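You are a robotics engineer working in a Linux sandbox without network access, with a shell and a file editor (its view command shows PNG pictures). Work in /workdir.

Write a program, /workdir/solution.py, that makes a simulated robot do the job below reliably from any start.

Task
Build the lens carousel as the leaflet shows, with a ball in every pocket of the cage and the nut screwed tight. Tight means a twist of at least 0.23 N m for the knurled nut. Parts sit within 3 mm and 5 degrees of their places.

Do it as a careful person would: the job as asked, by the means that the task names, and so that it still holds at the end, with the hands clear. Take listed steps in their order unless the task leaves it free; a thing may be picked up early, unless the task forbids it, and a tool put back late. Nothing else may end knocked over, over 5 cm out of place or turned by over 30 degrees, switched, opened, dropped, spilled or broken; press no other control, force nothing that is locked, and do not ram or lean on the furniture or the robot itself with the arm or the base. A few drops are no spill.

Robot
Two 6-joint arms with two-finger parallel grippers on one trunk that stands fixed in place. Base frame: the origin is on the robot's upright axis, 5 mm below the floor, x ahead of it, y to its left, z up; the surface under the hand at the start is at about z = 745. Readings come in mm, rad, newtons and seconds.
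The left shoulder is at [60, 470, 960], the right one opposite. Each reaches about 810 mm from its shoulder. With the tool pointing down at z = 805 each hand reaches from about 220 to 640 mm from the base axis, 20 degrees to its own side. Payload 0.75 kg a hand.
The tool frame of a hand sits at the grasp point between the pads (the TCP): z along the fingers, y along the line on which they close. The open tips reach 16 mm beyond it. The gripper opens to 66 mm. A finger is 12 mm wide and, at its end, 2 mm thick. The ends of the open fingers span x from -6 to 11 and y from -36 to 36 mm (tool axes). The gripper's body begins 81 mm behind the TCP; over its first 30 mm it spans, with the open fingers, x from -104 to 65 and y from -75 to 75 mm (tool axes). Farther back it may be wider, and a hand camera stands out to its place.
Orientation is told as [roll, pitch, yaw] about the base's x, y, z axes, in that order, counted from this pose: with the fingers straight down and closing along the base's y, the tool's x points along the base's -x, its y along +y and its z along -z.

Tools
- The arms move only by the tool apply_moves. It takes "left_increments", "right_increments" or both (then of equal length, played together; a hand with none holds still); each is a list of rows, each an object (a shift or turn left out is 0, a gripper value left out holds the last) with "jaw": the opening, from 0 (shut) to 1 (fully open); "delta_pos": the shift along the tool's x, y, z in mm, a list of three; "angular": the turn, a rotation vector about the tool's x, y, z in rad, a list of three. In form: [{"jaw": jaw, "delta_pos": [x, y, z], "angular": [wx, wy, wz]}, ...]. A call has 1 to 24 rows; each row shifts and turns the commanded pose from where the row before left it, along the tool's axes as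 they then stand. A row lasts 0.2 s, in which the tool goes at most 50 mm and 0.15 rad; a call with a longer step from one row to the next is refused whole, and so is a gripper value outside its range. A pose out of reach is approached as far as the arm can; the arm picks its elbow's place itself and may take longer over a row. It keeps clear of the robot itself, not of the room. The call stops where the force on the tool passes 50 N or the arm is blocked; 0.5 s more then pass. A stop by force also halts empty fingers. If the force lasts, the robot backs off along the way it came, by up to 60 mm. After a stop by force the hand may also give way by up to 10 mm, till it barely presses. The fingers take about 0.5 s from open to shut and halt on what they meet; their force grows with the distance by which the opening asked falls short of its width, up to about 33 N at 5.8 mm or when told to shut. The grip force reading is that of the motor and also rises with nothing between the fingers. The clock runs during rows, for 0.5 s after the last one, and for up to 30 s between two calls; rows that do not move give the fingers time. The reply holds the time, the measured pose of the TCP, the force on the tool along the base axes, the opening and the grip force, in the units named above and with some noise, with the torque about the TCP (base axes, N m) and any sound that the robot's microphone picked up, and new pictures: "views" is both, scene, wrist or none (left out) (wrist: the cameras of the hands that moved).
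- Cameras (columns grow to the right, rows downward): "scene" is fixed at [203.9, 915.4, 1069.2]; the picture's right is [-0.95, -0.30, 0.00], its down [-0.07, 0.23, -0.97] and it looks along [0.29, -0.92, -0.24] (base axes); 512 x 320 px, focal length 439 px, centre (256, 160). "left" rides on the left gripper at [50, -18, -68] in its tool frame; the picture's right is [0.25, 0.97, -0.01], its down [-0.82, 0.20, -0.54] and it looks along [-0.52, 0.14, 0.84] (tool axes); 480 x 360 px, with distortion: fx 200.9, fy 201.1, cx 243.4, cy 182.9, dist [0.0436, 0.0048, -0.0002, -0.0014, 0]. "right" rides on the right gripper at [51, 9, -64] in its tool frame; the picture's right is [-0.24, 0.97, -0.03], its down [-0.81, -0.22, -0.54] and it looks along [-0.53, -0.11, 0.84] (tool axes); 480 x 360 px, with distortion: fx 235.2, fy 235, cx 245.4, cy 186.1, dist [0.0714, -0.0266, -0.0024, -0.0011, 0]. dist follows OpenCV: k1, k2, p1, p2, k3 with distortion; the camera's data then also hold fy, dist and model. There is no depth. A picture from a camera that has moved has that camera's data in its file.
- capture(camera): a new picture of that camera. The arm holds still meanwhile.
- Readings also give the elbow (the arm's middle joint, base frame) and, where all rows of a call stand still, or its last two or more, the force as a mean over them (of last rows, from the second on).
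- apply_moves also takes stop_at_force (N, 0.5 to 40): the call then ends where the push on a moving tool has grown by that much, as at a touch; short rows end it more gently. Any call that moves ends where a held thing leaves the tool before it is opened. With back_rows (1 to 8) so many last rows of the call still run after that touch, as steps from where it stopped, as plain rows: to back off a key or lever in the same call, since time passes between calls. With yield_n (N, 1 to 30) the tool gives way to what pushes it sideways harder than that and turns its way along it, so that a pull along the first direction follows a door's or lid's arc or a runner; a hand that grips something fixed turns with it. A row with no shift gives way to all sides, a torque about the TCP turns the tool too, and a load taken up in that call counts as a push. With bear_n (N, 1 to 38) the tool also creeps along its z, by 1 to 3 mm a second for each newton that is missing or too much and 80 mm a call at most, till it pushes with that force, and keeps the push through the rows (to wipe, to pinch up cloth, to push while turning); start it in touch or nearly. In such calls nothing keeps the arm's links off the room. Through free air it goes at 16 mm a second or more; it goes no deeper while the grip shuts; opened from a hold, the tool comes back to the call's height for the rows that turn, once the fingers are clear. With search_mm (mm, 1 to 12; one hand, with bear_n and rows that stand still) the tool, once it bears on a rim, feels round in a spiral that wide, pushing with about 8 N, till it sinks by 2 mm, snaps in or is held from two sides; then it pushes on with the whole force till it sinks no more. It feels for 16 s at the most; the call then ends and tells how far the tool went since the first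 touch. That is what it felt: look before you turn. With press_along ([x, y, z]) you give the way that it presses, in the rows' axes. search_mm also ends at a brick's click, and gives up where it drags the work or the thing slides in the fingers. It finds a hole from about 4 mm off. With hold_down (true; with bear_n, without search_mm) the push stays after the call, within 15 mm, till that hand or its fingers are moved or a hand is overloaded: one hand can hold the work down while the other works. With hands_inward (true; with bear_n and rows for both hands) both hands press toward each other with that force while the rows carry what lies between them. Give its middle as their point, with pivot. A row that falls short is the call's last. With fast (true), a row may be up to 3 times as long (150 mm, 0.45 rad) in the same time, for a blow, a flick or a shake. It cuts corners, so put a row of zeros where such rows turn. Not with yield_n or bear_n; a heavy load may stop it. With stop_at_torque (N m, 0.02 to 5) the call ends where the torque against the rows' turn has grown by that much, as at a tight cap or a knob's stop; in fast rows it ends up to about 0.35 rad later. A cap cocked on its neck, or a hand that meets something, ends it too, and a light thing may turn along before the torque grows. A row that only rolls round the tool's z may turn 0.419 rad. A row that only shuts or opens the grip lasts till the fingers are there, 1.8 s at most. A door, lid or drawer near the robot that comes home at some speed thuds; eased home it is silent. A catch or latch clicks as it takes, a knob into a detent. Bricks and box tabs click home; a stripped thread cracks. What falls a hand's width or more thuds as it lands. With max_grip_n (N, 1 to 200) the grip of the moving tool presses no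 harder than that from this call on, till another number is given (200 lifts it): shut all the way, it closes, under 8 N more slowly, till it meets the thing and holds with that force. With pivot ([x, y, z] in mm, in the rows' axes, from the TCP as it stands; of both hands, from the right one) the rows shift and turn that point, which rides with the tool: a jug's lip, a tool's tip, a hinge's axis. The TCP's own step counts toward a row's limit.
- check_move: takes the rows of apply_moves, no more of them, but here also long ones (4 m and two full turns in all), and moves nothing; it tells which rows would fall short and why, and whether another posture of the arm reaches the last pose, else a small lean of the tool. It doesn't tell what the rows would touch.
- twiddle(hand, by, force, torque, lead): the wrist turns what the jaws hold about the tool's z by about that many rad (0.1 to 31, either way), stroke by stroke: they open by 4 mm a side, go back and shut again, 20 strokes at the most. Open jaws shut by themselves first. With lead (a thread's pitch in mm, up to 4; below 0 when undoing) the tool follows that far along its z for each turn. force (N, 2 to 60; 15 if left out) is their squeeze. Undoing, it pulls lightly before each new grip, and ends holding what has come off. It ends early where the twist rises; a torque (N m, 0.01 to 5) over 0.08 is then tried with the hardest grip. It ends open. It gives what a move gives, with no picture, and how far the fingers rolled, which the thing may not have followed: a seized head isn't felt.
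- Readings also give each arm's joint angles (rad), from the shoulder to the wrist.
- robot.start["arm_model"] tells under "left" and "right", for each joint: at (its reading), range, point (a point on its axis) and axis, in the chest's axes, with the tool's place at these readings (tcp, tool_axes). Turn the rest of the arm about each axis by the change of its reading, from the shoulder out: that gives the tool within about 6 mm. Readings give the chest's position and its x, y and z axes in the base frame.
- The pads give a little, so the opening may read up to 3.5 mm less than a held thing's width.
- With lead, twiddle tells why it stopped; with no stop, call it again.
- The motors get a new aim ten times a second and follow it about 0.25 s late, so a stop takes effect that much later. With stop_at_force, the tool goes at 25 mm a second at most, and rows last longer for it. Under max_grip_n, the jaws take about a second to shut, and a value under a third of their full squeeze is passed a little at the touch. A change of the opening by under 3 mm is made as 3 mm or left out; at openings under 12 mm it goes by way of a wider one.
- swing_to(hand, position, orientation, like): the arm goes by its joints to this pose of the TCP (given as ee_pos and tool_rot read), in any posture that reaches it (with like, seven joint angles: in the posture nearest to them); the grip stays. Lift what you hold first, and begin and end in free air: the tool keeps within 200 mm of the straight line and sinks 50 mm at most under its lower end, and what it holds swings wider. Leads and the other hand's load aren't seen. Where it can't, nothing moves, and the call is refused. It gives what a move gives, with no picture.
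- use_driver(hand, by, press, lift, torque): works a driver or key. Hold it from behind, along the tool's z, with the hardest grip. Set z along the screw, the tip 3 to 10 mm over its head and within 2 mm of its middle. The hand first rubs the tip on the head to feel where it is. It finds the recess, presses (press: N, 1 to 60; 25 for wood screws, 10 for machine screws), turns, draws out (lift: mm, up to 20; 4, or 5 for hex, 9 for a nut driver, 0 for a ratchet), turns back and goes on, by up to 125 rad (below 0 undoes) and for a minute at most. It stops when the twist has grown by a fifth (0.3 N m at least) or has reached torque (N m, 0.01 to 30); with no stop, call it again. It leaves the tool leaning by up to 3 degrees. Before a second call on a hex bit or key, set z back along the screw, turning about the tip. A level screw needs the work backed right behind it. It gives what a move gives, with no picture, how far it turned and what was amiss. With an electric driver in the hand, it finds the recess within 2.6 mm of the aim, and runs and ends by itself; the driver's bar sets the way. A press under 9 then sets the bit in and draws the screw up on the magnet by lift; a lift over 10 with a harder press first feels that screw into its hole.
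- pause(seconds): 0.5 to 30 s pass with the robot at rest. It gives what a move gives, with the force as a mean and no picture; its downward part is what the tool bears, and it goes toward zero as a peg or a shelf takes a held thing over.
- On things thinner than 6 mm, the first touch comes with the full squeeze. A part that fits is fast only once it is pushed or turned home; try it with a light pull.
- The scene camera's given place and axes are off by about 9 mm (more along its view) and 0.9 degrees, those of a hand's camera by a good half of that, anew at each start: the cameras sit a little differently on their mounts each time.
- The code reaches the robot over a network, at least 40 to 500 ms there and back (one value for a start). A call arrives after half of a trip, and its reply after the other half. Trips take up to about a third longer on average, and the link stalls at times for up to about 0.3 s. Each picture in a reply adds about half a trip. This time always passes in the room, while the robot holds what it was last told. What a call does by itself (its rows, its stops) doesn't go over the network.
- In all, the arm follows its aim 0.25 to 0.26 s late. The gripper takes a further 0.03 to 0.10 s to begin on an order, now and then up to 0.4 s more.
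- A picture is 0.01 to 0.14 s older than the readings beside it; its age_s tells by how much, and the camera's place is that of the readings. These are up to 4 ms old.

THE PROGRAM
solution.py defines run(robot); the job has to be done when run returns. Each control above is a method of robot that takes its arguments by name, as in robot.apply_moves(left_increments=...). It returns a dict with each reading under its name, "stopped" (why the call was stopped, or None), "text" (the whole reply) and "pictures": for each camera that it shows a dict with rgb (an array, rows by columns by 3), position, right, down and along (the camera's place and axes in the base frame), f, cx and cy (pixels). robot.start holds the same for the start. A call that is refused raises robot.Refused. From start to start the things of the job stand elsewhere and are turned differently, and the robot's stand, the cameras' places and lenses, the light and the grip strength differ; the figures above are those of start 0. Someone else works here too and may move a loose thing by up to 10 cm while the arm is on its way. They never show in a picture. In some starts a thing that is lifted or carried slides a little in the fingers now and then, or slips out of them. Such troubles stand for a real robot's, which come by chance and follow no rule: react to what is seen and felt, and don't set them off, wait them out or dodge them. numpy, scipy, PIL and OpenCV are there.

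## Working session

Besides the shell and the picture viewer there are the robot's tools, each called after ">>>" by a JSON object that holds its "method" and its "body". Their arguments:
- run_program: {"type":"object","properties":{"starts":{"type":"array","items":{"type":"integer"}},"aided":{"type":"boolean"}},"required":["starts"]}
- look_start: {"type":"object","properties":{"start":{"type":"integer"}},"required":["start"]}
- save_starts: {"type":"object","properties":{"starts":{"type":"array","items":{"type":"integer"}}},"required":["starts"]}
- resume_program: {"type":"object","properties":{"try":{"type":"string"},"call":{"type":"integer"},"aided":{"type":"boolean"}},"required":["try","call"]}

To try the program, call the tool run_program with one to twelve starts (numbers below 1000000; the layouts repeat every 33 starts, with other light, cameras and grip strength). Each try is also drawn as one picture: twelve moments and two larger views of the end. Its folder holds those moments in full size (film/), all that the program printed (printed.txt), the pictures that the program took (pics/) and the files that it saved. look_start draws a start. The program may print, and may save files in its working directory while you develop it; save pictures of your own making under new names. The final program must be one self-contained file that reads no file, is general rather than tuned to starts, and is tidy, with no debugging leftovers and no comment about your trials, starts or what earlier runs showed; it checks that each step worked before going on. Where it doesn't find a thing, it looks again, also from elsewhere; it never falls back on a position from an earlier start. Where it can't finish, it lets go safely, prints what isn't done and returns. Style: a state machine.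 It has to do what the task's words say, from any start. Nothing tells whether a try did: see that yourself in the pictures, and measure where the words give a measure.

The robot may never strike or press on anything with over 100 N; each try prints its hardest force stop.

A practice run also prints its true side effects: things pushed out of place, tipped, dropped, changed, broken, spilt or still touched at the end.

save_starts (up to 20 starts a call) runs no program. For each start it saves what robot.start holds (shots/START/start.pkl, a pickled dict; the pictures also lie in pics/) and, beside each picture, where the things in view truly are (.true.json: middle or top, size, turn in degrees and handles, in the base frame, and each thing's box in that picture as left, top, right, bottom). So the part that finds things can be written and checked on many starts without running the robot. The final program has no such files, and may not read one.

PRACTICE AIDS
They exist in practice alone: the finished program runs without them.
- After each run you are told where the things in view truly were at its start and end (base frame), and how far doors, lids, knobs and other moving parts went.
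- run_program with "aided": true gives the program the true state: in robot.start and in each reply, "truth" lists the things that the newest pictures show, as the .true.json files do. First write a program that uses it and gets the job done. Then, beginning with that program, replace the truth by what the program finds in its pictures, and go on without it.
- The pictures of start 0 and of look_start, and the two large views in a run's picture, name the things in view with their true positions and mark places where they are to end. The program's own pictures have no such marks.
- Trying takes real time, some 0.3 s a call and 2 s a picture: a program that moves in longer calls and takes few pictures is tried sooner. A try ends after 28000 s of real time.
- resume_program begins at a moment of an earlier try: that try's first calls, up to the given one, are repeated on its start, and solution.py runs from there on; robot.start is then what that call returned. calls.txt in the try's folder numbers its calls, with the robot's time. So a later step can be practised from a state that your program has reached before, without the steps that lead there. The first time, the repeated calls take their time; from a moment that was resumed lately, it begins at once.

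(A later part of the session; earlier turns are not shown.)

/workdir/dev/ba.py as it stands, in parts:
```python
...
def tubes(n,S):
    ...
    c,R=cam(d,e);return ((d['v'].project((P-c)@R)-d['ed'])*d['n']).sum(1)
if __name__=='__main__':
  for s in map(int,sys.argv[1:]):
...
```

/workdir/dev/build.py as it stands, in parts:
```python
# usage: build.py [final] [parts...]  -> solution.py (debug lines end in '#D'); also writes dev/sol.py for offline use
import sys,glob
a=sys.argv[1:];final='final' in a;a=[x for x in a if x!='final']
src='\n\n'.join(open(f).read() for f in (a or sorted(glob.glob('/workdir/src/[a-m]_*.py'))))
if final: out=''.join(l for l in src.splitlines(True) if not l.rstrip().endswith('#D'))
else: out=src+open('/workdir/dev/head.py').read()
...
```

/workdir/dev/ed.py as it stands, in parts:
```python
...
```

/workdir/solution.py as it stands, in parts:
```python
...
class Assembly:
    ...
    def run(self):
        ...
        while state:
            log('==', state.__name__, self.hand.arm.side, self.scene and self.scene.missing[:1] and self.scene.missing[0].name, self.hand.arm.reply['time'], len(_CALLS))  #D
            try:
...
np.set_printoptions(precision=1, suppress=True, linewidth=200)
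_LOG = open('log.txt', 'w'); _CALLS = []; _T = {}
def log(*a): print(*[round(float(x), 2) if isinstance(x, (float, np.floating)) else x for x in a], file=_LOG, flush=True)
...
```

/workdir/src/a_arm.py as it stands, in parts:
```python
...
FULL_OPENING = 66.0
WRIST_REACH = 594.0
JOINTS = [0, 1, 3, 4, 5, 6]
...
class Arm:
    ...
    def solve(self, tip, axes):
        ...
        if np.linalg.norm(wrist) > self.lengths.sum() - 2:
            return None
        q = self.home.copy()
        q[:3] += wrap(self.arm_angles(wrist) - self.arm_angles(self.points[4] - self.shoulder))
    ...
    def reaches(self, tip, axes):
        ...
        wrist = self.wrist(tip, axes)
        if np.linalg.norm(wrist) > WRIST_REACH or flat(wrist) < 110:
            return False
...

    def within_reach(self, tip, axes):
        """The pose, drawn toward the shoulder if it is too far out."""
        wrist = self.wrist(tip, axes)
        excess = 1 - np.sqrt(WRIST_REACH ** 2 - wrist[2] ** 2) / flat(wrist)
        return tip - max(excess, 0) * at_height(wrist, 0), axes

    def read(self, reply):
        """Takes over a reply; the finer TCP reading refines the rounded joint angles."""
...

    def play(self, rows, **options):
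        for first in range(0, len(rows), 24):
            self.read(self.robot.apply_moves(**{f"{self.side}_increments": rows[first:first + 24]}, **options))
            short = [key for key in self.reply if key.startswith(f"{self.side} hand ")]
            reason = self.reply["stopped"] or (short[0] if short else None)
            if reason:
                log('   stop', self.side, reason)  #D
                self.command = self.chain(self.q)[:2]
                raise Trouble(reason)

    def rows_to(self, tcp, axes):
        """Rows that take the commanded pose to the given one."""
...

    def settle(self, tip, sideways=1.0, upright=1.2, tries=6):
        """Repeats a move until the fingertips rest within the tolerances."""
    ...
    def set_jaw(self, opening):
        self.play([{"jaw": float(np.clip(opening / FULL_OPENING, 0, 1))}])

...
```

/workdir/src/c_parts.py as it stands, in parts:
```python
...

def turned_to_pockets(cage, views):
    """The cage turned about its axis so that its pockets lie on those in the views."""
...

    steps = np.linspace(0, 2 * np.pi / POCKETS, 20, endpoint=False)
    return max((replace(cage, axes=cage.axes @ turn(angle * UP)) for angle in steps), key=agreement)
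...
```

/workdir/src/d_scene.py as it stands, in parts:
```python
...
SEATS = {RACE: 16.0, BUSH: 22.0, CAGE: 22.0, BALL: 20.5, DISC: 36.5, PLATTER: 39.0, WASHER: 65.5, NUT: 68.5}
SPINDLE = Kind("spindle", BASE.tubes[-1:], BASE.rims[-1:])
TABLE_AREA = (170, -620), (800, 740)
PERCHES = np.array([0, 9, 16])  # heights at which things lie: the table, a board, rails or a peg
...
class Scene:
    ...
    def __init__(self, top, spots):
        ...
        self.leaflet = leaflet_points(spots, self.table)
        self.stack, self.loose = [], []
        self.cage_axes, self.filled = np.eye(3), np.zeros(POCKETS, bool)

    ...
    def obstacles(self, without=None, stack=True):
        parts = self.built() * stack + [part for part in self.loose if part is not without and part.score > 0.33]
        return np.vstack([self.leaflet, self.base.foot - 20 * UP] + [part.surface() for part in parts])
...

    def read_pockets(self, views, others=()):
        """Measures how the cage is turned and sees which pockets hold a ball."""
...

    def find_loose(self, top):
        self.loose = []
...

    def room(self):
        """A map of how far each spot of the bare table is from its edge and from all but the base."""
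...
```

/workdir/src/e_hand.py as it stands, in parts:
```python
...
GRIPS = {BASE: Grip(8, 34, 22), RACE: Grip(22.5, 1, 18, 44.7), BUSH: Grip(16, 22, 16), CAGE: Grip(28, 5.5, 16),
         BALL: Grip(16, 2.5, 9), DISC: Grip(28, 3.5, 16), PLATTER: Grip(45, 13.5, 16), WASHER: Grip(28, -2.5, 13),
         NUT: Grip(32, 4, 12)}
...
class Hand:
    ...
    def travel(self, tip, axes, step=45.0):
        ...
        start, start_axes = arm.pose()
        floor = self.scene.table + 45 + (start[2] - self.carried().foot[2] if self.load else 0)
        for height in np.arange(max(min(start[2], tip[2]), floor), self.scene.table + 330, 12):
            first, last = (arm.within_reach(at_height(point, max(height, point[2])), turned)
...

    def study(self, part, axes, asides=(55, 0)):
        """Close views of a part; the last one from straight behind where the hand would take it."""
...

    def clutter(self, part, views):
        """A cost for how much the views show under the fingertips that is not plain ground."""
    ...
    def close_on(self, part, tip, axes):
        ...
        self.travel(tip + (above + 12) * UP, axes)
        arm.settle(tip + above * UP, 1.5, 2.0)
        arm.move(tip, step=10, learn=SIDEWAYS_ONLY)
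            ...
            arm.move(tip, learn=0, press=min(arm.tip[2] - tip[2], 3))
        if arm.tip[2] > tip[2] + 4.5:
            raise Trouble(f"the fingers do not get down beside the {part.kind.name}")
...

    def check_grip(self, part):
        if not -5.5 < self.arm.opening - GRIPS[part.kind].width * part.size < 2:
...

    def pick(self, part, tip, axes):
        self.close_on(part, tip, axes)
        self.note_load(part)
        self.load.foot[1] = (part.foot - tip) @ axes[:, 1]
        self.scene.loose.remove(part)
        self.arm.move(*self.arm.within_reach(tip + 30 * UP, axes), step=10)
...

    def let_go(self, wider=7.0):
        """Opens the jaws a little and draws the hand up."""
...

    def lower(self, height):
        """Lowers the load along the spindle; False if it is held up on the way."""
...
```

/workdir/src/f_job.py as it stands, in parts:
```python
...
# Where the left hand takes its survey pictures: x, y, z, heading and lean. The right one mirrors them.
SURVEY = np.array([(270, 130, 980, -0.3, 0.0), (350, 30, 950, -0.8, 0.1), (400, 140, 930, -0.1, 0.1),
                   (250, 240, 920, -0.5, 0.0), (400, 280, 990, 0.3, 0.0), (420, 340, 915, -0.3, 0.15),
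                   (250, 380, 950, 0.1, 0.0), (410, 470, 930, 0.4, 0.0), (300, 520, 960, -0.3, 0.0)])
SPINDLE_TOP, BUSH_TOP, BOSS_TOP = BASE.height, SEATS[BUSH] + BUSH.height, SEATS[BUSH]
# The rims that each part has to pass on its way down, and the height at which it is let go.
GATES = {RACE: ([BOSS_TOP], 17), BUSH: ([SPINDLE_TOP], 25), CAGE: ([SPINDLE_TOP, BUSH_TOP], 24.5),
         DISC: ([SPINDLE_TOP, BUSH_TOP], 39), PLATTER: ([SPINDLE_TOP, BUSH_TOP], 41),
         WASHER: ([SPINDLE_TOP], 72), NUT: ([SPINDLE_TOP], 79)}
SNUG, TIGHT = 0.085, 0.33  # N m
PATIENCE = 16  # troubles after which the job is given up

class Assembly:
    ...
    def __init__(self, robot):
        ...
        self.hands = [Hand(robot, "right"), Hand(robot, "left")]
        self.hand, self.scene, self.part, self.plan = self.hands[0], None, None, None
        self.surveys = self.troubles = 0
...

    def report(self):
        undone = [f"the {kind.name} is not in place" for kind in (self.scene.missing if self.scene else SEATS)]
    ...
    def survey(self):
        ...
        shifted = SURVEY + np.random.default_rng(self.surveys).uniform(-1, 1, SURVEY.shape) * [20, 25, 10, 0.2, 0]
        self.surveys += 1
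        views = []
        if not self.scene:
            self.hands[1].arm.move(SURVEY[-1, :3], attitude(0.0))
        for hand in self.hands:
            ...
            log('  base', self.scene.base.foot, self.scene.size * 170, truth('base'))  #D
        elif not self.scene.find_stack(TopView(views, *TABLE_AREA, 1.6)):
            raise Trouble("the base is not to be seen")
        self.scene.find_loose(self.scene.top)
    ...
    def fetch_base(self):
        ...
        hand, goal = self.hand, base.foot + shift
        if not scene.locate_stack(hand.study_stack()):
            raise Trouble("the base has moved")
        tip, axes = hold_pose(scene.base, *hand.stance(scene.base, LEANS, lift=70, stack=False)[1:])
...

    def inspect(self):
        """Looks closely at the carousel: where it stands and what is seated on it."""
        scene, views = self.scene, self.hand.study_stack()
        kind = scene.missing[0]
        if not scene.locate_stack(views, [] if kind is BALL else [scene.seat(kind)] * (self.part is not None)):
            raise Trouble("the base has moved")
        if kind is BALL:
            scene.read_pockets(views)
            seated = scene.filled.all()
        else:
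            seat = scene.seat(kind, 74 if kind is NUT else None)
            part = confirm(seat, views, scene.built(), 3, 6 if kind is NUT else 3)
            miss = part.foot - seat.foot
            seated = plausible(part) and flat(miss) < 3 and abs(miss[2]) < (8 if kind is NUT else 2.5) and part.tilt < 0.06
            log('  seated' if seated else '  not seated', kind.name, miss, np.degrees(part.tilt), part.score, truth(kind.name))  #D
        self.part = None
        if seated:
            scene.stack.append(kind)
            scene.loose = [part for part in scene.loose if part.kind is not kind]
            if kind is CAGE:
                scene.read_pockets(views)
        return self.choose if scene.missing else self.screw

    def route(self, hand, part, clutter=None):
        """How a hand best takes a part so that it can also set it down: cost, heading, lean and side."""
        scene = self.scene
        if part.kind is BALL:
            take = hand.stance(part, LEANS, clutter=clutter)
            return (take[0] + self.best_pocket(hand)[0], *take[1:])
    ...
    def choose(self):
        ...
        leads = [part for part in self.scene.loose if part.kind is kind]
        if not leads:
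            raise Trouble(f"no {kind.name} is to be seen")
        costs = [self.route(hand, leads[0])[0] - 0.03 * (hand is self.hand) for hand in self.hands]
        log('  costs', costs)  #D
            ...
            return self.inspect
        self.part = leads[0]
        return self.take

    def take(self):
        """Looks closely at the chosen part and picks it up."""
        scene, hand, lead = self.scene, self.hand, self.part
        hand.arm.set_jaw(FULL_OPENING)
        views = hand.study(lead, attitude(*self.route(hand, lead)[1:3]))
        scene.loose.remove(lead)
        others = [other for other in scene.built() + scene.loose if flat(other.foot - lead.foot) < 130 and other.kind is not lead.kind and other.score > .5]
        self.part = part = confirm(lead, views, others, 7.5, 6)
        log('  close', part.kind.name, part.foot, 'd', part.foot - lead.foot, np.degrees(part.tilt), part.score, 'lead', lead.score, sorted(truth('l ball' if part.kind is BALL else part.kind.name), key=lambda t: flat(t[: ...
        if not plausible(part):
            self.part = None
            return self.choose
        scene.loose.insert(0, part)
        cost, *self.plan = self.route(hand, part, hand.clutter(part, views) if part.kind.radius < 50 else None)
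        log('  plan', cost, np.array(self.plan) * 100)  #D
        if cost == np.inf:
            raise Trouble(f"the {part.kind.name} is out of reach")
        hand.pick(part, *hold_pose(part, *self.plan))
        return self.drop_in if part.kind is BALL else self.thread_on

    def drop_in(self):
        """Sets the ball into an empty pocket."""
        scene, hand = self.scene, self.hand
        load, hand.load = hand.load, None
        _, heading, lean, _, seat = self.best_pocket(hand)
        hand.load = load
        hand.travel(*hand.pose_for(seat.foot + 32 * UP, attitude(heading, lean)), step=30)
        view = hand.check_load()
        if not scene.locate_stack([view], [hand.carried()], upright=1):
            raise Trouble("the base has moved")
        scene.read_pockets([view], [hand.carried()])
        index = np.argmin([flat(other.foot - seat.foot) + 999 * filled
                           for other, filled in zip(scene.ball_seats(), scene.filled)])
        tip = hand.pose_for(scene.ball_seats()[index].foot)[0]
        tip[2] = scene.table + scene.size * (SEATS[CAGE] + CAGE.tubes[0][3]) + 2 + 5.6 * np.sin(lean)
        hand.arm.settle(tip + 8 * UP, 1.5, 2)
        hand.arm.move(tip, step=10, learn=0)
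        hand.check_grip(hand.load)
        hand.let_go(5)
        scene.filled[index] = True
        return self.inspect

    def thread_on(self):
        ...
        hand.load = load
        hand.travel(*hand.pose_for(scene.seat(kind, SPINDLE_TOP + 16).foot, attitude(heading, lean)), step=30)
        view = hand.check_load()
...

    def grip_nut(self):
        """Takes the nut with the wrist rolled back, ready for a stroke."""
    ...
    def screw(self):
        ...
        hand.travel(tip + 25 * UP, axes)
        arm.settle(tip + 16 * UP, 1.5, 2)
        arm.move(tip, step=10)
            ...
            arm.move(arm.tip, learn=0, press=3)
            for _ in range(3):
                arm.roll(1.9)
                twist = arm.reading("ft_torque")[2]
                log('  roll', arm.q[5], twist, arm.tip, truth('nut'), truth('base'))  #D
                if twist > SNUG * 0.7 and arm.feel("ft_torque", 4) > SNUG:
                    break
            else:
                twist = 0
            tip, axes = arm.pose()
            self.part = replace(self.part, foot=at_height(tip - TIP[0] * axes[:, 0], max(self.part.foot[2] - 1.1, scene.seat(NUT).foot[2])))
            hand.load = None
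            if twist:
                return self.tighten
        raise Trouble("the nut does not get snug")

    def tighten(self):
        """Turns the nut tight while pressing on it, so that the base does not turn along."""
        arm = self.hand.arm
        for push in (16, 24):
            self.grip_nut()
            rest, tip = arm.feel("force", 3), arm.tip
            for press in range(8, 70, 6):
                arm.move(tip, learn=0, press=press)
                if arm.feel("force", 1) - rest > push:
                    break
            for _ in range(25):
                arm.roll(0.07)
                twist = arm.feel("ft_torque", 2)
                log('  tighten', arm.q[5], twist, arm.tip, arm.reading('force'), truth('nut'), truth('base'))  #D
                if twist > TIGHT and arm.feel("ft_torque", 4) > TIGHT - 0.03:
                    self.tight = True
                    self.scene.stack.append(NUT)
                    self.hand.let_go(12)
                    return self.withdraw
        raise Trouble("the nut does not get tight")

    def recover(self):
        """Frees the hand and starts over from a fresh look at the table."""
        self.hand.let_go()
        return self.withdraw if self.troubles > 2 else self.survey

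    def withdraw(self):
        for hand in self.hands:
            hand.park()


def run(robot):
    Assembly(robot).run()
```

View /workdir/tmp/m.png

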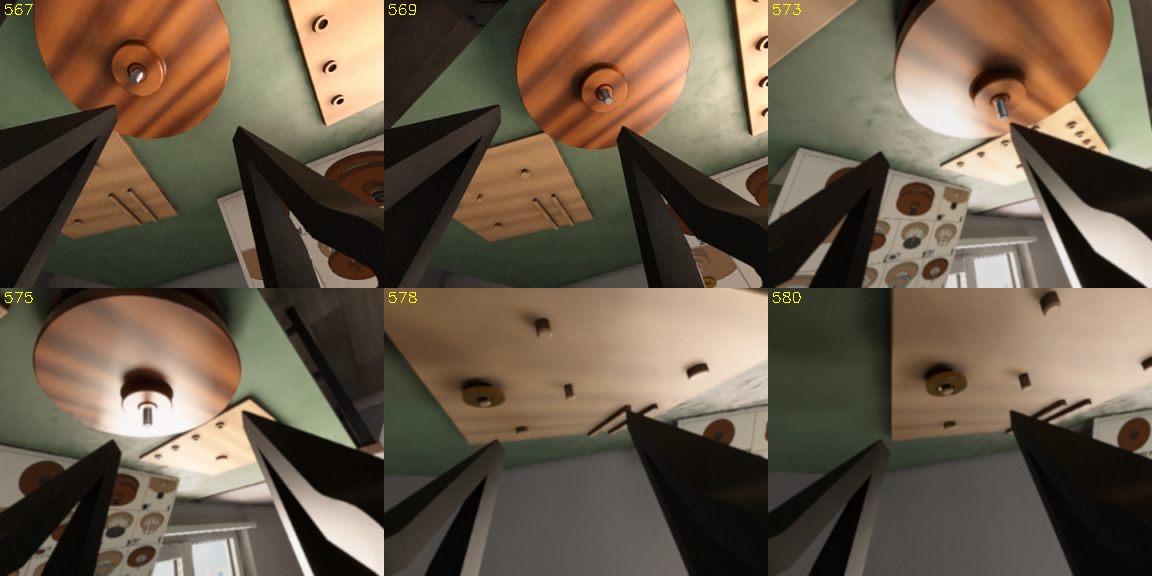

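```bash
cd /workdir && cat > dev/replay.py <<'E'
# replay(run, patch): runs that try's own solution.py against its recorded replies; patch(G) may hook its globals
import pickle,os,io,contextlib
class End(BaseException): pass
def replay(run,patch,upto=None):
    L=pickle.load(open(f'/workdir/runs/{run}/log.pkl','rb'));src=open(f'/workdir/runs/{run}/solution.py').read().replace("open('log.txt', 'w')","open('/dev/null','w')")
    G={'__name__':'__main__'};exec(compile(src,run,'exec'),G);patch(G)
    class R:
        start=L[0][2];Refused=type('Refused',(Exception,),{});i=0
        def __getattr__(s,n):
            def f(**k):
                R.i+=1
                if R.i>=(upto or len(L)): raise End
                if L[R.i][0]=='refused': raise R.Refused()
                if L[R.i][0]!=n or set(L[R.i][1])!=set(k): print('diverged at',R.i);raise End
                return L[R.i][2]
            return f
    try:
        with contextlib.redirect_stdout(io.StringIO()) if not G.get('LOUD') else contextlib.nullcontext(): G['_run'](G['_Spy'](R()))
    except End: pass
    return G,R.i
E
cat > dev/grab.py <<'E'
# grab.py runs... -> tmp/pk_<run>.pkl : the inputs of every read_pockets call with true occupancy
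exec(open('/workdir/dev/replay.py').read())
import sys,numpy as np
def vw(v): c=v.camera;return dict(rgb=v.rgb,eye=v.eye,axes=v.axes,clear=v.clear,level=v.level,cam={k:x for k,x in vars(c).items() if k!='arm'})
def pt(p): return (p.kind.name,p.foot,p.size,p.axes)
for run in sys.argv[1:]:
    D=[]
    def patch(G):
        old=G['Scene'].read_pockets
        def new(s,views,others=()):
            old(s,views,others);c=G['truth']('cage')
            if c: D.append(([vw(v) for v in views],[pt(p) for p in (*others,s.base,s.seat(G['BUSH']))],[pt(b) for b in s.ball_seats()],[any(np.hypot(*(np.array(t[:2])-c[0][:2]-(b.foot-s.base.foot)[:2]))<7 and t[2]<c[0][2]+12 for t in G['truth']('l ball')) for b in s.ball_seats()],s.filled.copy()))
        G['Scene'].read_pockets=new
    print(run,replay(run,patch)[1],len(D));pickle.dump(D,open(f'/workdir/tmp/pk_{run}.pkl','wb'))
E
cat >> dev/off.py <<'E'
def unview(d):
    v=View.__new__(View);v.camera=Camera.__new__(Camera);vars(v.camera).update(d['cam']);vars(v).update(d);v.colour=cv2.GaussianBlur(d["rgb"].astype(np.float32),(0,0),0.7)+25;return v
def unpart(t): return Part({k.name:k for k in GRIPS}[t[0]],*t[1:])
E
export OMP_NUM_THREADS=1; python dev/grab.py 019_start33 019_start37 & python dev/grab.py 019_start44; wait
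cat > tmp/t.py <<'E'
exec(open('/workdir/dev/off.py').read())
ims=[]
for f in sorted(glob.glob('tmp/pk_*')):
    D=pickle.load(open(f,'rb'))
    for d in (D[7],D[8],D[12]):
        v=unview(d[0][-1]);row=[]
        for b,t in zip(d[2],d[3]):
            b=unpart(b);m=b.world(8*UP);s=v.eye-m;s/=np.linalg.norm(s);u=UP-s*s[2];u/=np.linalg.norm(u);g=lattice(np.linspace(14,-14,70),np.linspace(-14,14,70))
            im=sample(v.rgb,v.pixels(m+g@[u,np.cross(u,s)]*b.size).reshape(70,70,2))[:,:,::-1].copy();im[:4,:4]=(0,255,0) if t else (0,0,255)
            for a in np.arange(12)*.5236: im[int(35+20*np.sin(a)),int(35+20*np.cos(a))]=(0,255,255)
            row.append(im)
        ims.append(np.hstack(row))
mont(ims,2,'tmp/m.png')
E
python tmp/t.py
```

```text
019_start44 639 20
019_start33 501 16
019_start37 523 19
```

View /workdir/tmp/m.png

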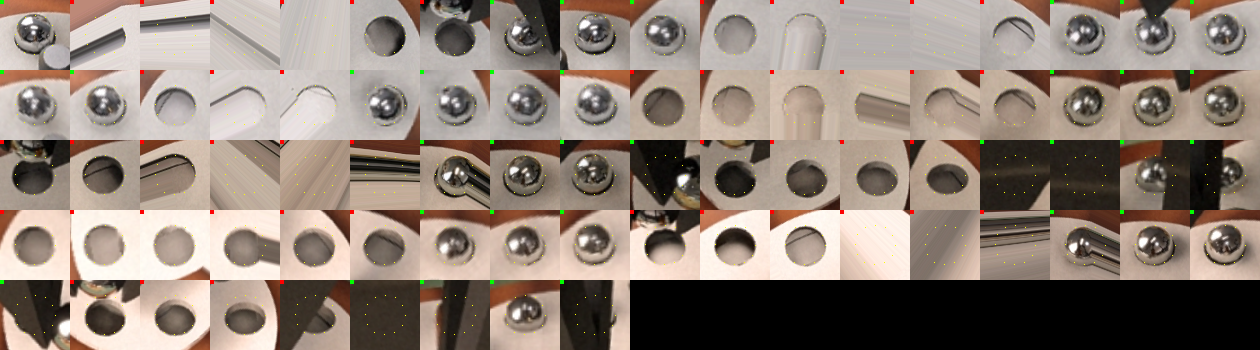

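```bash
cd /workdir && cat > tmp/t.py <<'E'
exec(open('/workdir/dev/off.py').read())
R=[]
for f in sorted(glob.glob('tmp/pk_*')):
    for V,O,B,T,F in pickle.load(open(f,'rb')):
        O=[unpart(o) for o in O]
        for v in map(unview,V):
          for b,t in zip(B,T):
            b=unpart(b);m=b.world(7*UP);s=v.eye-m;s/=np.linalg.norm(s);A=np.linalg.svd(s[None])[2][1:]
            g=lattice(*[np.arange(-6,6.1,1.2)]*2);P=m+g@A*b.size;px=v.pixels(P);ins=flat(g)<4.4
            if not sample(v.clear,px)[flat(g)<6].all() or any(o.hides(P[ins]+8*s,v.eye).any() for o in O): continue
            I=v.tones(px)[:,0].reshape(11,11);L=abs(cv2.Laplacian(I,-1)).ravel()[ins]
            X=np.c_[np.ones(len(g)),g,g**2,g[:,0]*g[:,1]][ins];r=I.ravel()[ins];r=r-X@np.linalg.lstsq(X,r,rcond=None)[0]
            R.append((t,np.median(L),L.mean(),r.std(),np.median(abs(r)),len(V)))
R=np.array(R);np.set_printoptions(precision=3)
for j in range(1,5): print(j,np.percentile(R[R[:,0]==0,j],[50,90,98,100]),np.percentile(R[R[:,0]==1,j],[0,2,10,50]),(R[:,0]==0).sum(),(R[:,0]==1).sum())
E
OMP_NUM_THREADS=1 python tmp/t.py
```

```text
1 [0.032 0.112 0.227 0.28 ] [0.187 0.212 0.247 0.318] 302 258
2 [0.06  0.18  0.272 0.587] [0.225 0.244 0.279 0.355] 302 258
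3 [0.024 0.094 0.168 0.237] [0.121 0.125 0.141 0.181] 302 258
4 [0.013 0.062 0.128 0.196] [0.069 0.086 0.1   0.133] 302 258
```

```bash
cd /workdir && sed -i 's/R.append((t,np.median(L),L.mean(),r.std(),np.median(abs(r)),len(V)))/R.append((t,np.median(L),np.percentile(L,30),r.std(),np.median(abs(r)),len(V)))/; s/^R=np.array(R);/R=np.array(R);R=R[R[:,5]==2];/' tmp/t.py; OMP_NUM_THREADS=1 python tmp/t.py; grep -h "past\|lowered\|seated [a-z]* \[" runs/019_start{33,37,44}/log.txt | grep -v "not seated" | cut -c1-130; grep -h -A14 "load bush" runs/019_start33/log.txt | tail -13 | cut -c1-120
```

```text
1 [0.027 0.068 0.221 0.264] [0.187 0.209 0.243 0.312] 250 236
2 [0.015 0.034 0.138 0.201] [0.072 0.11  0.138 0.19 ] 250 236
3 [0.016 0.076 0.15  0.171] [0.121 0.125 0.14  0.179] 250 236
4 [0.009 0.049 0.124 0.155] [0.069 0.085 0.1   0.129] 250 236
  past race 10 [-3.7 -2.3 -3.2] [(426, 52, 762, 1, 73)] [(425, 52, 745, 0, 79)]
  seated race [ 0.5 -1.2  1.5] 1.07 0.82 [(424, 57, 762, 0, 73)]
  past bush 7 [-0.7  0.1 -3.3] [(422, 57, 825, 2, 61)] [(424, 57, 745, 0, 79)]
  lowered False [-0.1  1.1 48.4]
  seated bush [ 0.4  0.6 -0.5] 0.0 0.57 [(424, 57, 768, 0, 72)]
  seated cage [0.3 0.1 1.1] 0.15 0.76 [(424, 58, 768, 0, 131)]
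  seated race [-0.3 -0.1  1.5] 0.21 0.91 [(368, 10, 758, 0, 102)]
  past bush 1 [-1.1 -0.7 -3.6] [(367, 8, 843, 3, 166)] [(368, 10, 741, 0, -88)]
  lowered True [0.9 1.3 5.4]
  seated bush [-0.1  0.1  0.3] 0.0 0.62 [(368, 10, 763, 0, 169)]
  past cage 0 [-1.7 -0.6 -5.1] [(368, 9, 817, 1, -142)] [(368, 10, 741, 0, -88)]
  past cage 0 [-1.5  0.4 -4.3] [(367, 9, 800, 1, -142)] [(368, 10, 741, 0, -88)]
  lowered True [ 0.1 -0.3  3.2]
  seated cage [0.8 0.5 1.2] 0.11 0.84 [(369, 11, 763, 0, -142)]
  seated race [ 0.2 -0.5  1.1] 1.29 0.88 [(363, 189, 754, 0, -73)]
  past bush 2 [-2.1 -0.2 -3.3] [(363, 191, 813, 2, 54)] [(363, 190, 738, 0, -68)]
  lowered True [-0.6  0.2  4.5]
  seated bush [ 0.5 -0.8 -1.7] 0.0 0.62 [(363, 189, 759, 0, 52)]
  past cage 1 [-2.8  0.9 -4.8] [(362, 188, 812, 1, -166)] [(363, 190, 738, 0, -68)]
  past cage 0 [-1.8  0.5 -3.4] [(363, 189, 796, 1, -166)] [(363, 190, 738, 0, -68)]
  lowered True [-0.9 -1.5  3.5]
  seated cage [-1.6 -1.8  2.2] 0.58 0.7 [(363, 190, 759, 0, -165)]
  past disc 0 [-4.6  0.3 -4.4] [(360, 194, 811, 1, 80)] [(363, 190, 738, 0, -68)]
  past disc 9 [-1.5 -0.2 -6.6] [(362, 191, 792, 1, 80)] [(363, 190, 738, 0, -68)]
  lowered True [-0.2 -0.   0.4]
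  seated disc [0.4 0.5 0.2] 0.84 0.69 [(364, 191, 773, 0, 80)]
  past platter 0 [-5.7  0.1 -7.7] [(360, 194, 807, 2, -76)] [(363, 190, 738, 0, -68)]
  past platter 0 [-4.5  1.1 -5.6] [(361, 194, 792, 1, -76)] [(363, 190, 738, 0, -68)]
  lowered True [-0.4  0.8  2. ]
  seated platter [-0.4 -0.2 -0.5] 0.25 0.8 [(362, 190, 775, 0, -76)]
   mv r [422.6  59.9 860.1] e [ 1.  -0.6 -6.9] trim [ 1.4 -0.2  3.4] F [6.0, 6.8, -0.3] 14.6
   mv r [422.6  59.9 856.2] e [ 0.5  0.2 -1.7] trim [0.6 0.2 8.3] F [5.9, 8.0, -1.1] 14.6
   mv r [422.6  59.9 856.2] e [ 0.1 -0.1 -2.1] trim [0.5 0.2 8.9] F [3.2, 4.5, -1.4] 14.6
   mv r [422.6  59.9 856.2] e [ 0.7 -0.5 -1.9] trim [0.4 0.2 9.6] F [5.4, 6.6, -1.3] 14.6
   mv r [422.6  59.9 856.2] e [-0.2 -0.4 -2.2] trim [ 0.2  0.4 10.3] F [4.4, 5.2, -2.5] 14.6
   mv r [422.6  59.9 856.2] e [-1.2 -0.5 -1.4] trim [ 0.2  0.5 11.1] F [5.9, 7.2, -1.6] 14.6
   mv r [422.6  59.9 856.2] e [-1.  -0.7 -1.8] trim [ 0.7  0.7 11.6] F [-0.8, -3.5, -1.8] 14.6
   mv r [422.6  59.9 852.2] e [-0.3 -1.6 -1.1] trim [ 1.   0.9 12.2] F [-0.3, 1.4, 0.4] 14.6 press 7
   mv r [421.9  59.6 852.2] e [ 0.3 -1.2 -1.3] trim [ 1.   1.3 12.2] F [-1.3, -3.0, 0.5] 14.6 press 7
   mv r [423.   58.9 852.2] e [-1.4 -0.6 -0.8] trim [ 1.   1.5 12.2] F [-2.9, -5.8, 0.4] 14.6 press 7
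   mv r [424.   59.9 852.2] e [-1.9 -0.8 -1.7] trim [ 1.3  1.6 12.2] F [-4.2, -4.9, -1.0] 14.6 press 7
   mv r [423.6  61.2 852.2] e [-0.7 -1.  -1.6] trim [ 1.6  1.8 12.2] F [-4.1, -6.7, -0.5] 14.6 press 7
   mv r [422.2  61.7 852.2] e [1.5 1.2 1.3] trim [ 1.8  2.  12.2] F [3.7, 3.5, 0.0] 14.6 press 7
```

```bash
cd /workdir
python - <<'E'
exec(open('dev/ed.py').read())
ed('a','WRIST_REACH = 594.0','WRIST_NEAREST, WRIST_REACH = 175.0, 594.0','flat(wrist) < 110','flat(wrist) < WRIST_NEAREST',
('    def within_reach','    def read('),'''    def within_reach(self, tip, axes):
        """The pose, shifted along the arm if it is too far out or too near."""
        wrist = self.wrist(tip, axes)
        radius = np.clip(flat(wrist), WRIST_NEAREST, np.sqrt(WRIST_REACH ** 2 - wrist[2] ** 2))
        return tip + (radius - flat(wrist)) * direction(bearing(wrist)), axes

''',
('    def play(','    def rows_to'),'''    def play(self, rows, **options):
        for first in range(0, len(rows), 24):
            self.read(self.robot.apply_moves(**{f"{self.side}_increments": rows[first:first + 24]}, **options))
            short = [key for key in self.reply if key.startswith(f"{self.side} hand ")]
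            reason = self.reply["stopped"] or (short[0] if short else None)
            if reason:
                log('   stop', self.side, reason)  #D
                self.command, self.goal, self.bend = self.chain(self.q)[:2], self.pose(), np.zeros(6)
                raise Trouble(reason)

''',
'''        self.play([{"jaw": float(np.clip(opening / FULL_OPENING, 0, 1))}])''','''        if abs(opening - self.opening) > 1.5:
            self.play([{"jaw": float(np.clip(opening / FULL_OPENING, 0, 1))}])''',
'def settle(self, tip, sideways=1.0, upright=1.2, tries=6)','def settle(self, tip, sideways=1.5, upright=2.0, tries=4)')
ed('d','SPINDLE = Kind("spindle", BASE.tubes[-1:], BASE.rims[-1:])\n','',
('    def read_pockets','    def find_loose'),'''    def read_cage(self, views, others=()):
        """Measures how the seated cage is turned; its pockets keep their numbers."""
        cage = turned_to_pockets(self.seat(CAGE), views)
        self.cage_axes = fit(cage, views, [*others, self.seat(BUSH)], 0.5, 0.5, reaches=(3, 2)).axes

    def read_pockets(self, views):
        """Sees which pockets hold a ball; it takes more to overturn what is believed than to confirm it."""
        self.read_cage(views)
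        seen = []  #D
        for index, ball in enumerate(self.ball_seats()):
            values = [sparkle(ball, view, [self.base, self.seat(BUSH)]) for view in views]
            values = [value for value in values if value is not None]
            seen.append(int(100 * np.mean(values or -0.01)))  #D
            if values:
                self.filled[index] = np.mean(values) > (0.13 if self.filled[index] else 0.22)
        log('  pockets', ' '.join(f'{v}{"*" * any(flat(np.array(t[:2]) - truth("cage")[0][:2] - (b.foot - self.base.foot)[:2]) < 7 for t in truth("l ball") if truth("cage"))}' for v, b in zip(seen, self.ball_seats())))  #D

    def find(self, kind, top, perches=PERCHES):
        """Loose parts of a kind that show in a top view, the surest first."""
        wanted = POCKETS - self.filled.sum() if kind is BALL else 1
        known = self.built() + self.loose

        def apart(part, others):
            """On the table, and neither in nor under another part."""
            column = part.world(np.arange(min(kind.height, 6), 40, 3)[:, None] * UP)
            return self.on_table(part.foot) > -5 and all(other.distance(column).min() > 0 for other in others)

        guesses = top.candidates(kind, self.table + self.size * perches, [self.size], 80)
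        found = []
        for guess in [guess for guess in guesses if apart(guess, known)][:2 * wanted + 6 * (kind.radius < 50)]:
            part = confirm(guess, top.views, self.near(guess))
            if plausible(part) and apart(part, known + found):
                found.append(part)
        return sorted(found, key=lambda part: -part.score)[:wanted]

    def near(self, part):
        return [other for other in self.built() + self.loose if other is not part and flat(other.foot - part.foot) < 130]

''',
('    def room(self)',None),'''    def ground(self):
        """How the top view's tones differ from those of the table round the base, its edges and its coverage."""
        tones, edges, seen = self.top.plane(self.table + 2)
        return tones - np.median(sample(tones, self.top.pixels(self.base.world(circle(100, 0)[0]))), 0), edges, seen

    def table_outline(self):
        change, _, seen = self.ground()
        alike = (abs(change) < [0.7, 0.1, 0.2]).all(2) & seen
        alike = cv2.morphologyEx(alike, cv2.MORPH_OPEN, np.ones((17, 17)))
        return (cv2.convexHull(np.argwhere(alike)) * self.top.cell + self.top.low).astype(np.float32)

    def on_table(self, point):
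        """How far inside the table's edge the point lies."""
        return cv2.pointPolygonTest(self.outline, (float(point[0]), float(point[1])), True)

    def room(self):
        """A map of how far each spot of the bare table is from its edge and from all but the base."""
        change, edges, seen = self.ground()
        grid = np.moveaxis(np.indices(seen.shape), 0, -1) * self.top.cell + self.top.low
        distance = flat(grid - self.base.foot[:2]) / self.size
        bare = (change @ [0, 1, 0.6] < 0.2) & (seen > 0) & ((np.hypot(*edges) < 0.6) | (distance < 135))
        bare = cv2.morphologyEx(bare.astype(np.uint8), cv2.MORPH_CLOSE, np.ones((2, 2))) | (distance < BASE.radius + 12)
        for part in self.loose:
            bare &= flat(grid - part.foot[:2]) > part.kind.radius * self.size
        return self.top.cell * cv2.distanceTransform(np.pad(bare, 1), cv2.DIST_L2, 5)[1:-1, 1:-1]
''','        self.stack, self.loose = [], []\n','        self.outline = self.table_outline()\n        self.stack, self.loose = [], []\n',' and part.score > 0.33]',']')
ed('c','def turned_to_pockets','''def sparkle(ball, view, others):
    """How much fine contrast shows where a ball would be, or None if that place is out of sight."""
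    sight = (view.eye - ball.foot) / np.linalg.norm(view.eye - ball.foot)
    grid = lattice(*[np.linspace(-6, 6, 11)] * 2)
    points = ball.world(7 * UP) + ball.size * grid @ np.linalg.svd(sight[None])[2][1:]
    pixels, inner = view.pixels(points), flat(grid) < 4.4
    if not sample(view.clear, pixels).all() or any(other.hides(points + 8 * sight, view.eye).any() for other in others):
        return None
    return np.median(abs(cv2.Laplacian(view.tones(pixels)[:, 0].reshape(11, 11), -1)).ravel()[inner])


def turned_to_pockets''','steps = np.linspace(0, 2 * np.pi / POCKETS, 20, endpoint=False)','steps = np.linspace(-np.pi / POCKETS, np.pi / POCKETS, 20, endpoint=False)')
ed('e','BALL: Grip(16, 2.5, 9)','BALL: Grip(16, 4.2, 9)',
'''        floor = self.scene.table + 45 + (start[2] - self.carried().foot[2] if self.load else 0)
''','''        floor = self.scene.table + (42 if BUSH in self.scene.stack else 68)
        floor += start[2] - self.carried().foot[2] if self.load else 0
''',
('    def study(','    def clutter'),'''    def study(self, point, distance):
        """Two close views of a place, from as steeply above as the arm allows."""
        arm, obstacles, views = self.arm, self.scene.obstacles(), []
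        heading = bearing(point - arm.shoulder)
        axes = attitude(heading, np.arcsin(np.clip((flat(point - arm.shoulder) - WRIST_REACH - 40) / 300, 0, 0.7)))
        side = np.sign((arm.tip - point) @ axes[:, 1] + 1e-6)
        if arm.tip[2] < self.scene.table + 95 and self.clearance(obstacles, arm.pose(), FULL_OPENING) < 8:
            self.rise(100)
        arm.set_jaw(FULL_OPENING)
        for aside in (30 * side, -30 * side):
            tip = point + axes @ ([0.45 * distance, aside, -distance] - (self.camera.place - TIP) * [1, 0, 1])
            while self.clearance(obstacles, arm.within_reach(tip, axes), arm.opening) < 14:
                tip += 4 * (UP - direction(heading))
            self.travel(*arm.within_reach(tip, axes))
            views.append(self.camera.look())
        return views

    def study_stack(self):
        return self.study(self.scene.base.world(30 * UP), 165)

    def rise(self, height):
        """Straight up to this height over the table."""
        tip, axes = self.arm.tip, self.arm.goal[1]
        if tip[2] < self.scene.table + height:
            self.arm.move(*self.arm.within_reach(at_height(tip, self.scene.table + height), axes), step=15)

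''',
('        arm.settle(tip + above * UP, 1.5, 2.0)','        if arm.tip[2] > tip[2] + 4.5'),'''        arm.settle(tip + above * UP)
        arm.move(tip, step=10, learn=SIDEWAYS_ONLY)
        for _ in range(2):
            miss = arm.tip - tip
            if flat(miss) > 1.8 or abs(miss[2]) > 1.3:
                arm.move(arm.goal[0] - np.clip(miss[2], -1.5, 1.5) * UP, learn=SIDEWAYS_ONLY)
''','        self.load.foot[1] = (part.foot - tip) @ axes[:, 1]\n','',
('    def check_grip','    def pick('),'''    def holds(self, part):
        return -5.5 < self.arm.opening - GRIPS[part.kind].width * part.size < 2

    def check_grip(self, part):
        if not self.holds(part):
            raise Trouble(f"the {part.kind.name} is not in the fingers")

''',
('    def let_go','    def lower('),'''    def let_go(self, wider=7.0, height=100.0):
        """Stops pressing, opens the jaws a little and draws the hand up."""
        arm = self.arm
        if arm.bend.any():
            arm.move(arm.tip, learn=0)
        self.load = None
        arm.set_jaw(arm.opening + wider + 2)
        self.rise(height)

    def feel_past(self, gate, spacing, steps=24):
        """Lowers the load past a rim; if it lands on it, slides it round in a spiral till it sinks."""
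        turns = np.sqrt(np.arange(steps))
        press = flat(gate - self.arm.shoulder) / 55
        self.arm.move(*self.pose_for(gate - 6 * UP), step=5, learn=0)
        for count, offset in enumerate(0.55 * spacing * turns[:, None] * direction(3.6 * turns)):
            self.check_grip(self.load)
            if self.carried().foot[2] < gate[2] - 3:
                log('  past', self.load.kind.name, count, (self.carried().foot - gate) @ turn(bearing(-self.arm.goal[1][:, 0]) * UP), truth(self.load.kind.name), truth('base'))  #D
                return True
            self.arm.move(*self.pose_for(gate + offset), step=6, learn=SIDEWAYS_ONLY / 2, press=press)
        return False

''')
ed('f',('SURVEY = ','SPINDLE_TOP,'),'''SURVEY = np.array([(270, 130, 980, -0.3, 0.0), (350, 30, 950, -0.8, 0.1), (440, 140, 930, -0.4, 0.1),
                   (260, 240, 920, -0.5, 0.0), (400, 280, 990, 0.3, 0.0), (470, 330, 925, -0.5, 0.15),
                   (270, 380, 950, 0.1, 0.0), (450, 480, 930, 0.4, 0.0), (300, 520, 960, -0.3, 0.0)])
''',
'''GATES = {RACE: ([BOSS_TOP], 17), BUSH: ([SPINDLE_TOP], 25), CAGE: ([SPINDLE_TOP, BUSH_TOP], 24.5),
''','''GATES = {RACE: ([BOSS_TOP], None), BUSH: ([SPINDLE_TOP], 25), CAGE: ([SPINDLE_TOP, BUSH_TOP], 24.5),
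''','NUT: ([SPINDLE_TOP], 79)','NUT: ([SPINDLE_TOP], None)',
'PATIENCE = 16  # troubles after which the job is given up','MOST_TROUBLES, MOST_SURVEYS, MOST_STEPS = 25, 5, 300',
('        self.hand, self.scene, self.part','    def report'),'''        self.hand, self.scene = self.hands[0], None
        self.part = self.plan = None  # the part in work and how it is held
        self.hint = None  # where the part that is wanted next was last known to be
        self.surveys = self.troubles = 0
        self.tight = False

    def run(self):
        state, steps = self.survey, 0
        while state and self.troubles < MOST_TROUBLES and steps < MOST_STEPS:
            log('==', state.__name__, self.hand.arm.side, self.scene and self.scene.missing[:1] and self.scene.missing[0].name, self.hand.arm.reply['time'], len(_CALLS))  #D
            state, steps = self.attempt(state), steps + 1
        if self.scene:
            self.attempt(self.recover)
            for hand in self.hands:
                self.attempt(hand.park)
        self.report()

    def attempt(self, state):
        try:
            return state()
        except (Trouble, self.robot.Refused) as trouble:
            log('!! TROUBLE', trouble)  #D
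            print(f"{state.__name__}: {trouble}")
            self.troubles += 1
            return self.recover if self.scene else self.survey

''',
'''        self.surveys += 1
''','''        self.surveys += 1
        if self.surveys > MOST_SURVEYS:
            return None
''','''        elif not self.scene.find_stack(TopView(views, *TABLE_AREA, 1.6)):
            raise Trouble("the base is not to be seen")''','''        elif not self.scene.find_stack(TopView(views, *TABLE_AREA, 1.6)):
            return self.survey''',
'''        if not scene.locate_stack(hand.study_stack()):
            raise Trouble("the base has moved")''','''        if not scene.locate_stack(hand.study_stack()):
            return self.survey''',
('    def inspect','    def route'),'''    def inspect(self):
        """Looks closely at the carousel: where it stands and whether the next part is seated on it."""
        scene, views = self.scene, self.hand.study_stack()
        kind, released, self.part = scene.missing[0], self.part, None
        if not scene.locate_stack(views, [released] if released else []):
            return self.survey
        if kind is BALL:
            scene.read_pockets(views)
        if scene.filled.all() if kind is BALL else self.is_seated(kind, views):
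            scene.stack.append(kind)
            scene.loose = [part for part in scene.loose if part.kind is not kind]
            self.hint = None
            if kind is CAGE:
                scene.read_pockets(views)
        elif released and kind is not BALL:
            stuck = [confirm(scene.seat(kind, height), views, scene.built(), 6, 9) for height in GATES[kind][0]]
            scene.loose += [part for part in stuck if plausible(part)][:1]
        return self.choose if scene.missing else self.screw

    def is_seated(self, kind, views):
        """The nut counts as seated anywhere on the spindle's thread."""
        seat, play = (self.scene.seat(NUT, 74), 7) if kind is NUT else (self.scene.seat(kind), 3)
        part = confirm(seat, views, self.scene.built(), 3, play)
        miss = part.foot - seat.foot
        log('  seat?', kind.name, miss, np.degrees(part.tilt), part.score, colour_match(part, views, self.scene.built()), truth(kind.name))  #D
        return plausible(part) and flat(miss) < 3 and abs(miss[2]) < play and part.tilt < 0.04

''',
'''        if not leads:
            raise Trouble(f"no {kind.name} is to be seen")
''','''        if not leads:
            return self.search
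''',
('        self.part = leads[0]\n','        scene.loose.insert(0, part)'),'''        return self.take

    def search(self):
        """Looks closely over the table for the next part, from where it is likeliest outward."""
        scene, kind = self.scene, self.scene.missing[0]
        company = [part.foot for part in scene.loose if (part.kind is PLATTER) == (kind is BALL)]
        hint = np.mean(company or [scene.base.foot], 0) if self.hint is None else self.hint
        spots = at_height(hint, scene.table + 9) + lattice(np.arange(-600, 601, 120), np.arange(-1200, 1201, 150), [0])
        for spot in sorted(spots, key=lambda spot: flat(spot - hint)):
            spans = [flat(spot - hand.arm.shoulder) - 100 * (hand is self.hand) for hand in self.hands]
            if scene.on_table(spot) < 0 or min(spans) > 700 or flat(spot - hint) > 200 * (self.surveys + 1):
                continue
            self.use(self.hands[np.argmin(spans)])
            top = TopView(self.hand.study(spot, 175), spot - 130, spot + 130, 1.1)
            perches = np.r_[PERCHES, [(part.world(part.kind.tubes[0][3] * UP)[2] - scene.table) / scene.size
                                      for part in scene.built() + scene.loose
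                                      if part.kind.radius > 50 and flat(part.foot - spot) < 170]]
            found = scene.find(kind, top, perches)
            log('  search', spot, [(p.foot.round().tolist(), round(p.score, 2)) for p in found], truth('l ball' if kind is BALL else kind.name)[-3:])  #D
            if found:
                scene.loose += found
                return self.choose
        return self.survey

    def take(self):
        """Looks closely at the next part and picks it up."""
        scene, hand = self.scene, self.hand
        lead = next(part for part in scene.loose if part.kind is scene.missing[0])
        views = hand.study(lead.world(lead.kind.height / 2 * UP), 115 + 0.6 * lead.kind.radius)
        part = confirm(lead, views, scene.near(lead), 7.5, 6)
        log('  close', part.kind.name, part.foot, 'd', part.foot - lead.foot, np.degrees(part.tilt), part.score, 'lead', lead.score, sorted(truth('l ball' if part.kind is BALL else part.kind.name), key=lambda t: flat(t[:3] - part.foot))[:1])  #D
        scene.loose.remove(lead)
        if not plausible(part):
            self.hint = lead.foot
            return self.choose
''',
('        hand.travel(*hand.pose_for(seat.foot + 32','        index = np.argmin'),'''        hand.travel(*hand.pose_for(seat.foot + 32 * UP, attitude(heading, lean)), step=16)
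        view = hand.check_load()
        if not scene.locate_stack([view], [hand.carried()], upright=0.5):
            raise Trouble("the base has moved")
        scene.read_cage([view], [hand.carried()])
''','hand.arm.settle(tip + 8 * UP, 1.5, 2)','hand.arm.settle(tip + 8 * UP)',
'''        hand.let_go(5)
        scene.filled[index] = True
''','''        hand.let_go(5)
        scene.filled[index] = True
''',
('        hand.travel(*hand.pose_for(scene.seat(kind, SPINDLE_TOP + 16)','    def grip_nut'),'''        for _ in range(3):
            hand.travel(*hand.pose_for(scene.seat(kind, SPINDLE_TOP + 20).foot, attitude(heading, lean)), step=30)
            view = hand.check_load()
            if kind not in (CAGE, DISC, PLATTER) and not scene.locate_stack([view], [hand.carried()], upright=0.5):
                raise Trouble("the base has moved")
            hand.arm.move(*hand.pose_for(scene.seat(kind, SPINDLE_TOP + 12).foot, attitude(heading, lean)))
            if all(self.pass_gate(scene.seat(kind, height).foot) for height in gates):
                break
        else:
            raise Trouble(f"the {kind.name} does not go on")
        if release:
            done = hand.lower(scene.seat(kind, release).foot[2])
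            log('  lowered', done, hand.carried().foot - scene.seat(kind).foot)  #D
        self.part, self.hint = scene.seat(kind), scene.base.foot
        hand.let_go(3 if kind is RACE else 7)
        return self.inspect

    def pass_gate(self, gate):
        """Gets the load's bore over a rim of the carousel."""
        hand, arm, kind = self.hand, self.hand.arm, self.hand.load.kind
        if kind is NUT:
            # It sinks so little that the spindle's height has to be known by touch.
            beside = gate + 7 * arm.goal[1][:, 1]
            arm.settle(hand.pose_for(beside + 5 * UP)[0])
            arm.move(*hand.pose_for(beside), step=5, learn=0, press=8)
            log('  touch', hand.carried().foot - gate)  #D
            gate = at_height(gate, hand.carried().foot[2])
            arm.move(*hand.pose_for(at_height(beside, gate[2] + 8)), learn=0)
        arm.settle(hand.pose_for(gate + 5 * UP)[0], 1.0, 2.5)
        if kind is RACE:
            # The inner finger lands on the boss, so the race can only be rubbed into its lead-in.
            hand.feel_past(gate, 1.5, 4)
            arm.move(*hand.pose_for(gate), learn=0, press=4)
            return True
        return hand.feel_past(gate, 1.5 if kind.radius < 50 else 2.2)

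''','arm.settle(tip + 16 * UP, 1.5, 2)','arm.settle(tip + 16 * UP)',
'''                    return self.withdraw
''','''                    return None
''',
('    def recover','\n\ndef run'),'''    def recover(self):
        """Frees the hand: what it still holds is set down on bare table."""
        scene, hand = self.scene, self.hand
        if hand.load:
            self.hint = hand.carried().foot
        if hand.load and hand.holds(hand.load):
            self.put_down()
        elif hand.arm.tip[2] < scene.table + 100:
            hand.let_go()
        hand.load = self.part = None
        return self.inspect

    def put_down(self):
        scene, hand, (_, lean, _) = self.scene, self.hand, self.plan
        radius = hand.load.kind.radius * scene.size
        spots = scene.base.foot + lattice(np.arange(-300, 300, 15), np.arange(-600, 600, 15), [0])
        spots = spots[(sample(scene.room(), scene.top.pixels(spots)) > max(radius + 8, 40))
                      & (flat(spots - scene.base.foot) > max(radius + 8, 40) + BASE.radius * scene.size)]
        for spot in sorted(spots, key=lambda spot: flat(spot - hand.arm.tip)):
            tip, axes = hand.pose_for(spot, attitude(bearing(spot - hand.arm.shoulder), lean))
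            if hand.arm.reaches(tip, axes) and hand.clearance(scene.obstacles(), (tip, axes), hand.arm.opening) > 6:
                hand.travel(tip + 25 * UP, axes, step=25)
                hand.arm.settle(tip + 8 * UP)
                hand.arm.move(tip, step=5, learn=0, press=2)
                scene.loose.append(hand.carried())
                break
        hand.let_go()
''')
E
python dev/build.py
```

```text
1621 lines
```

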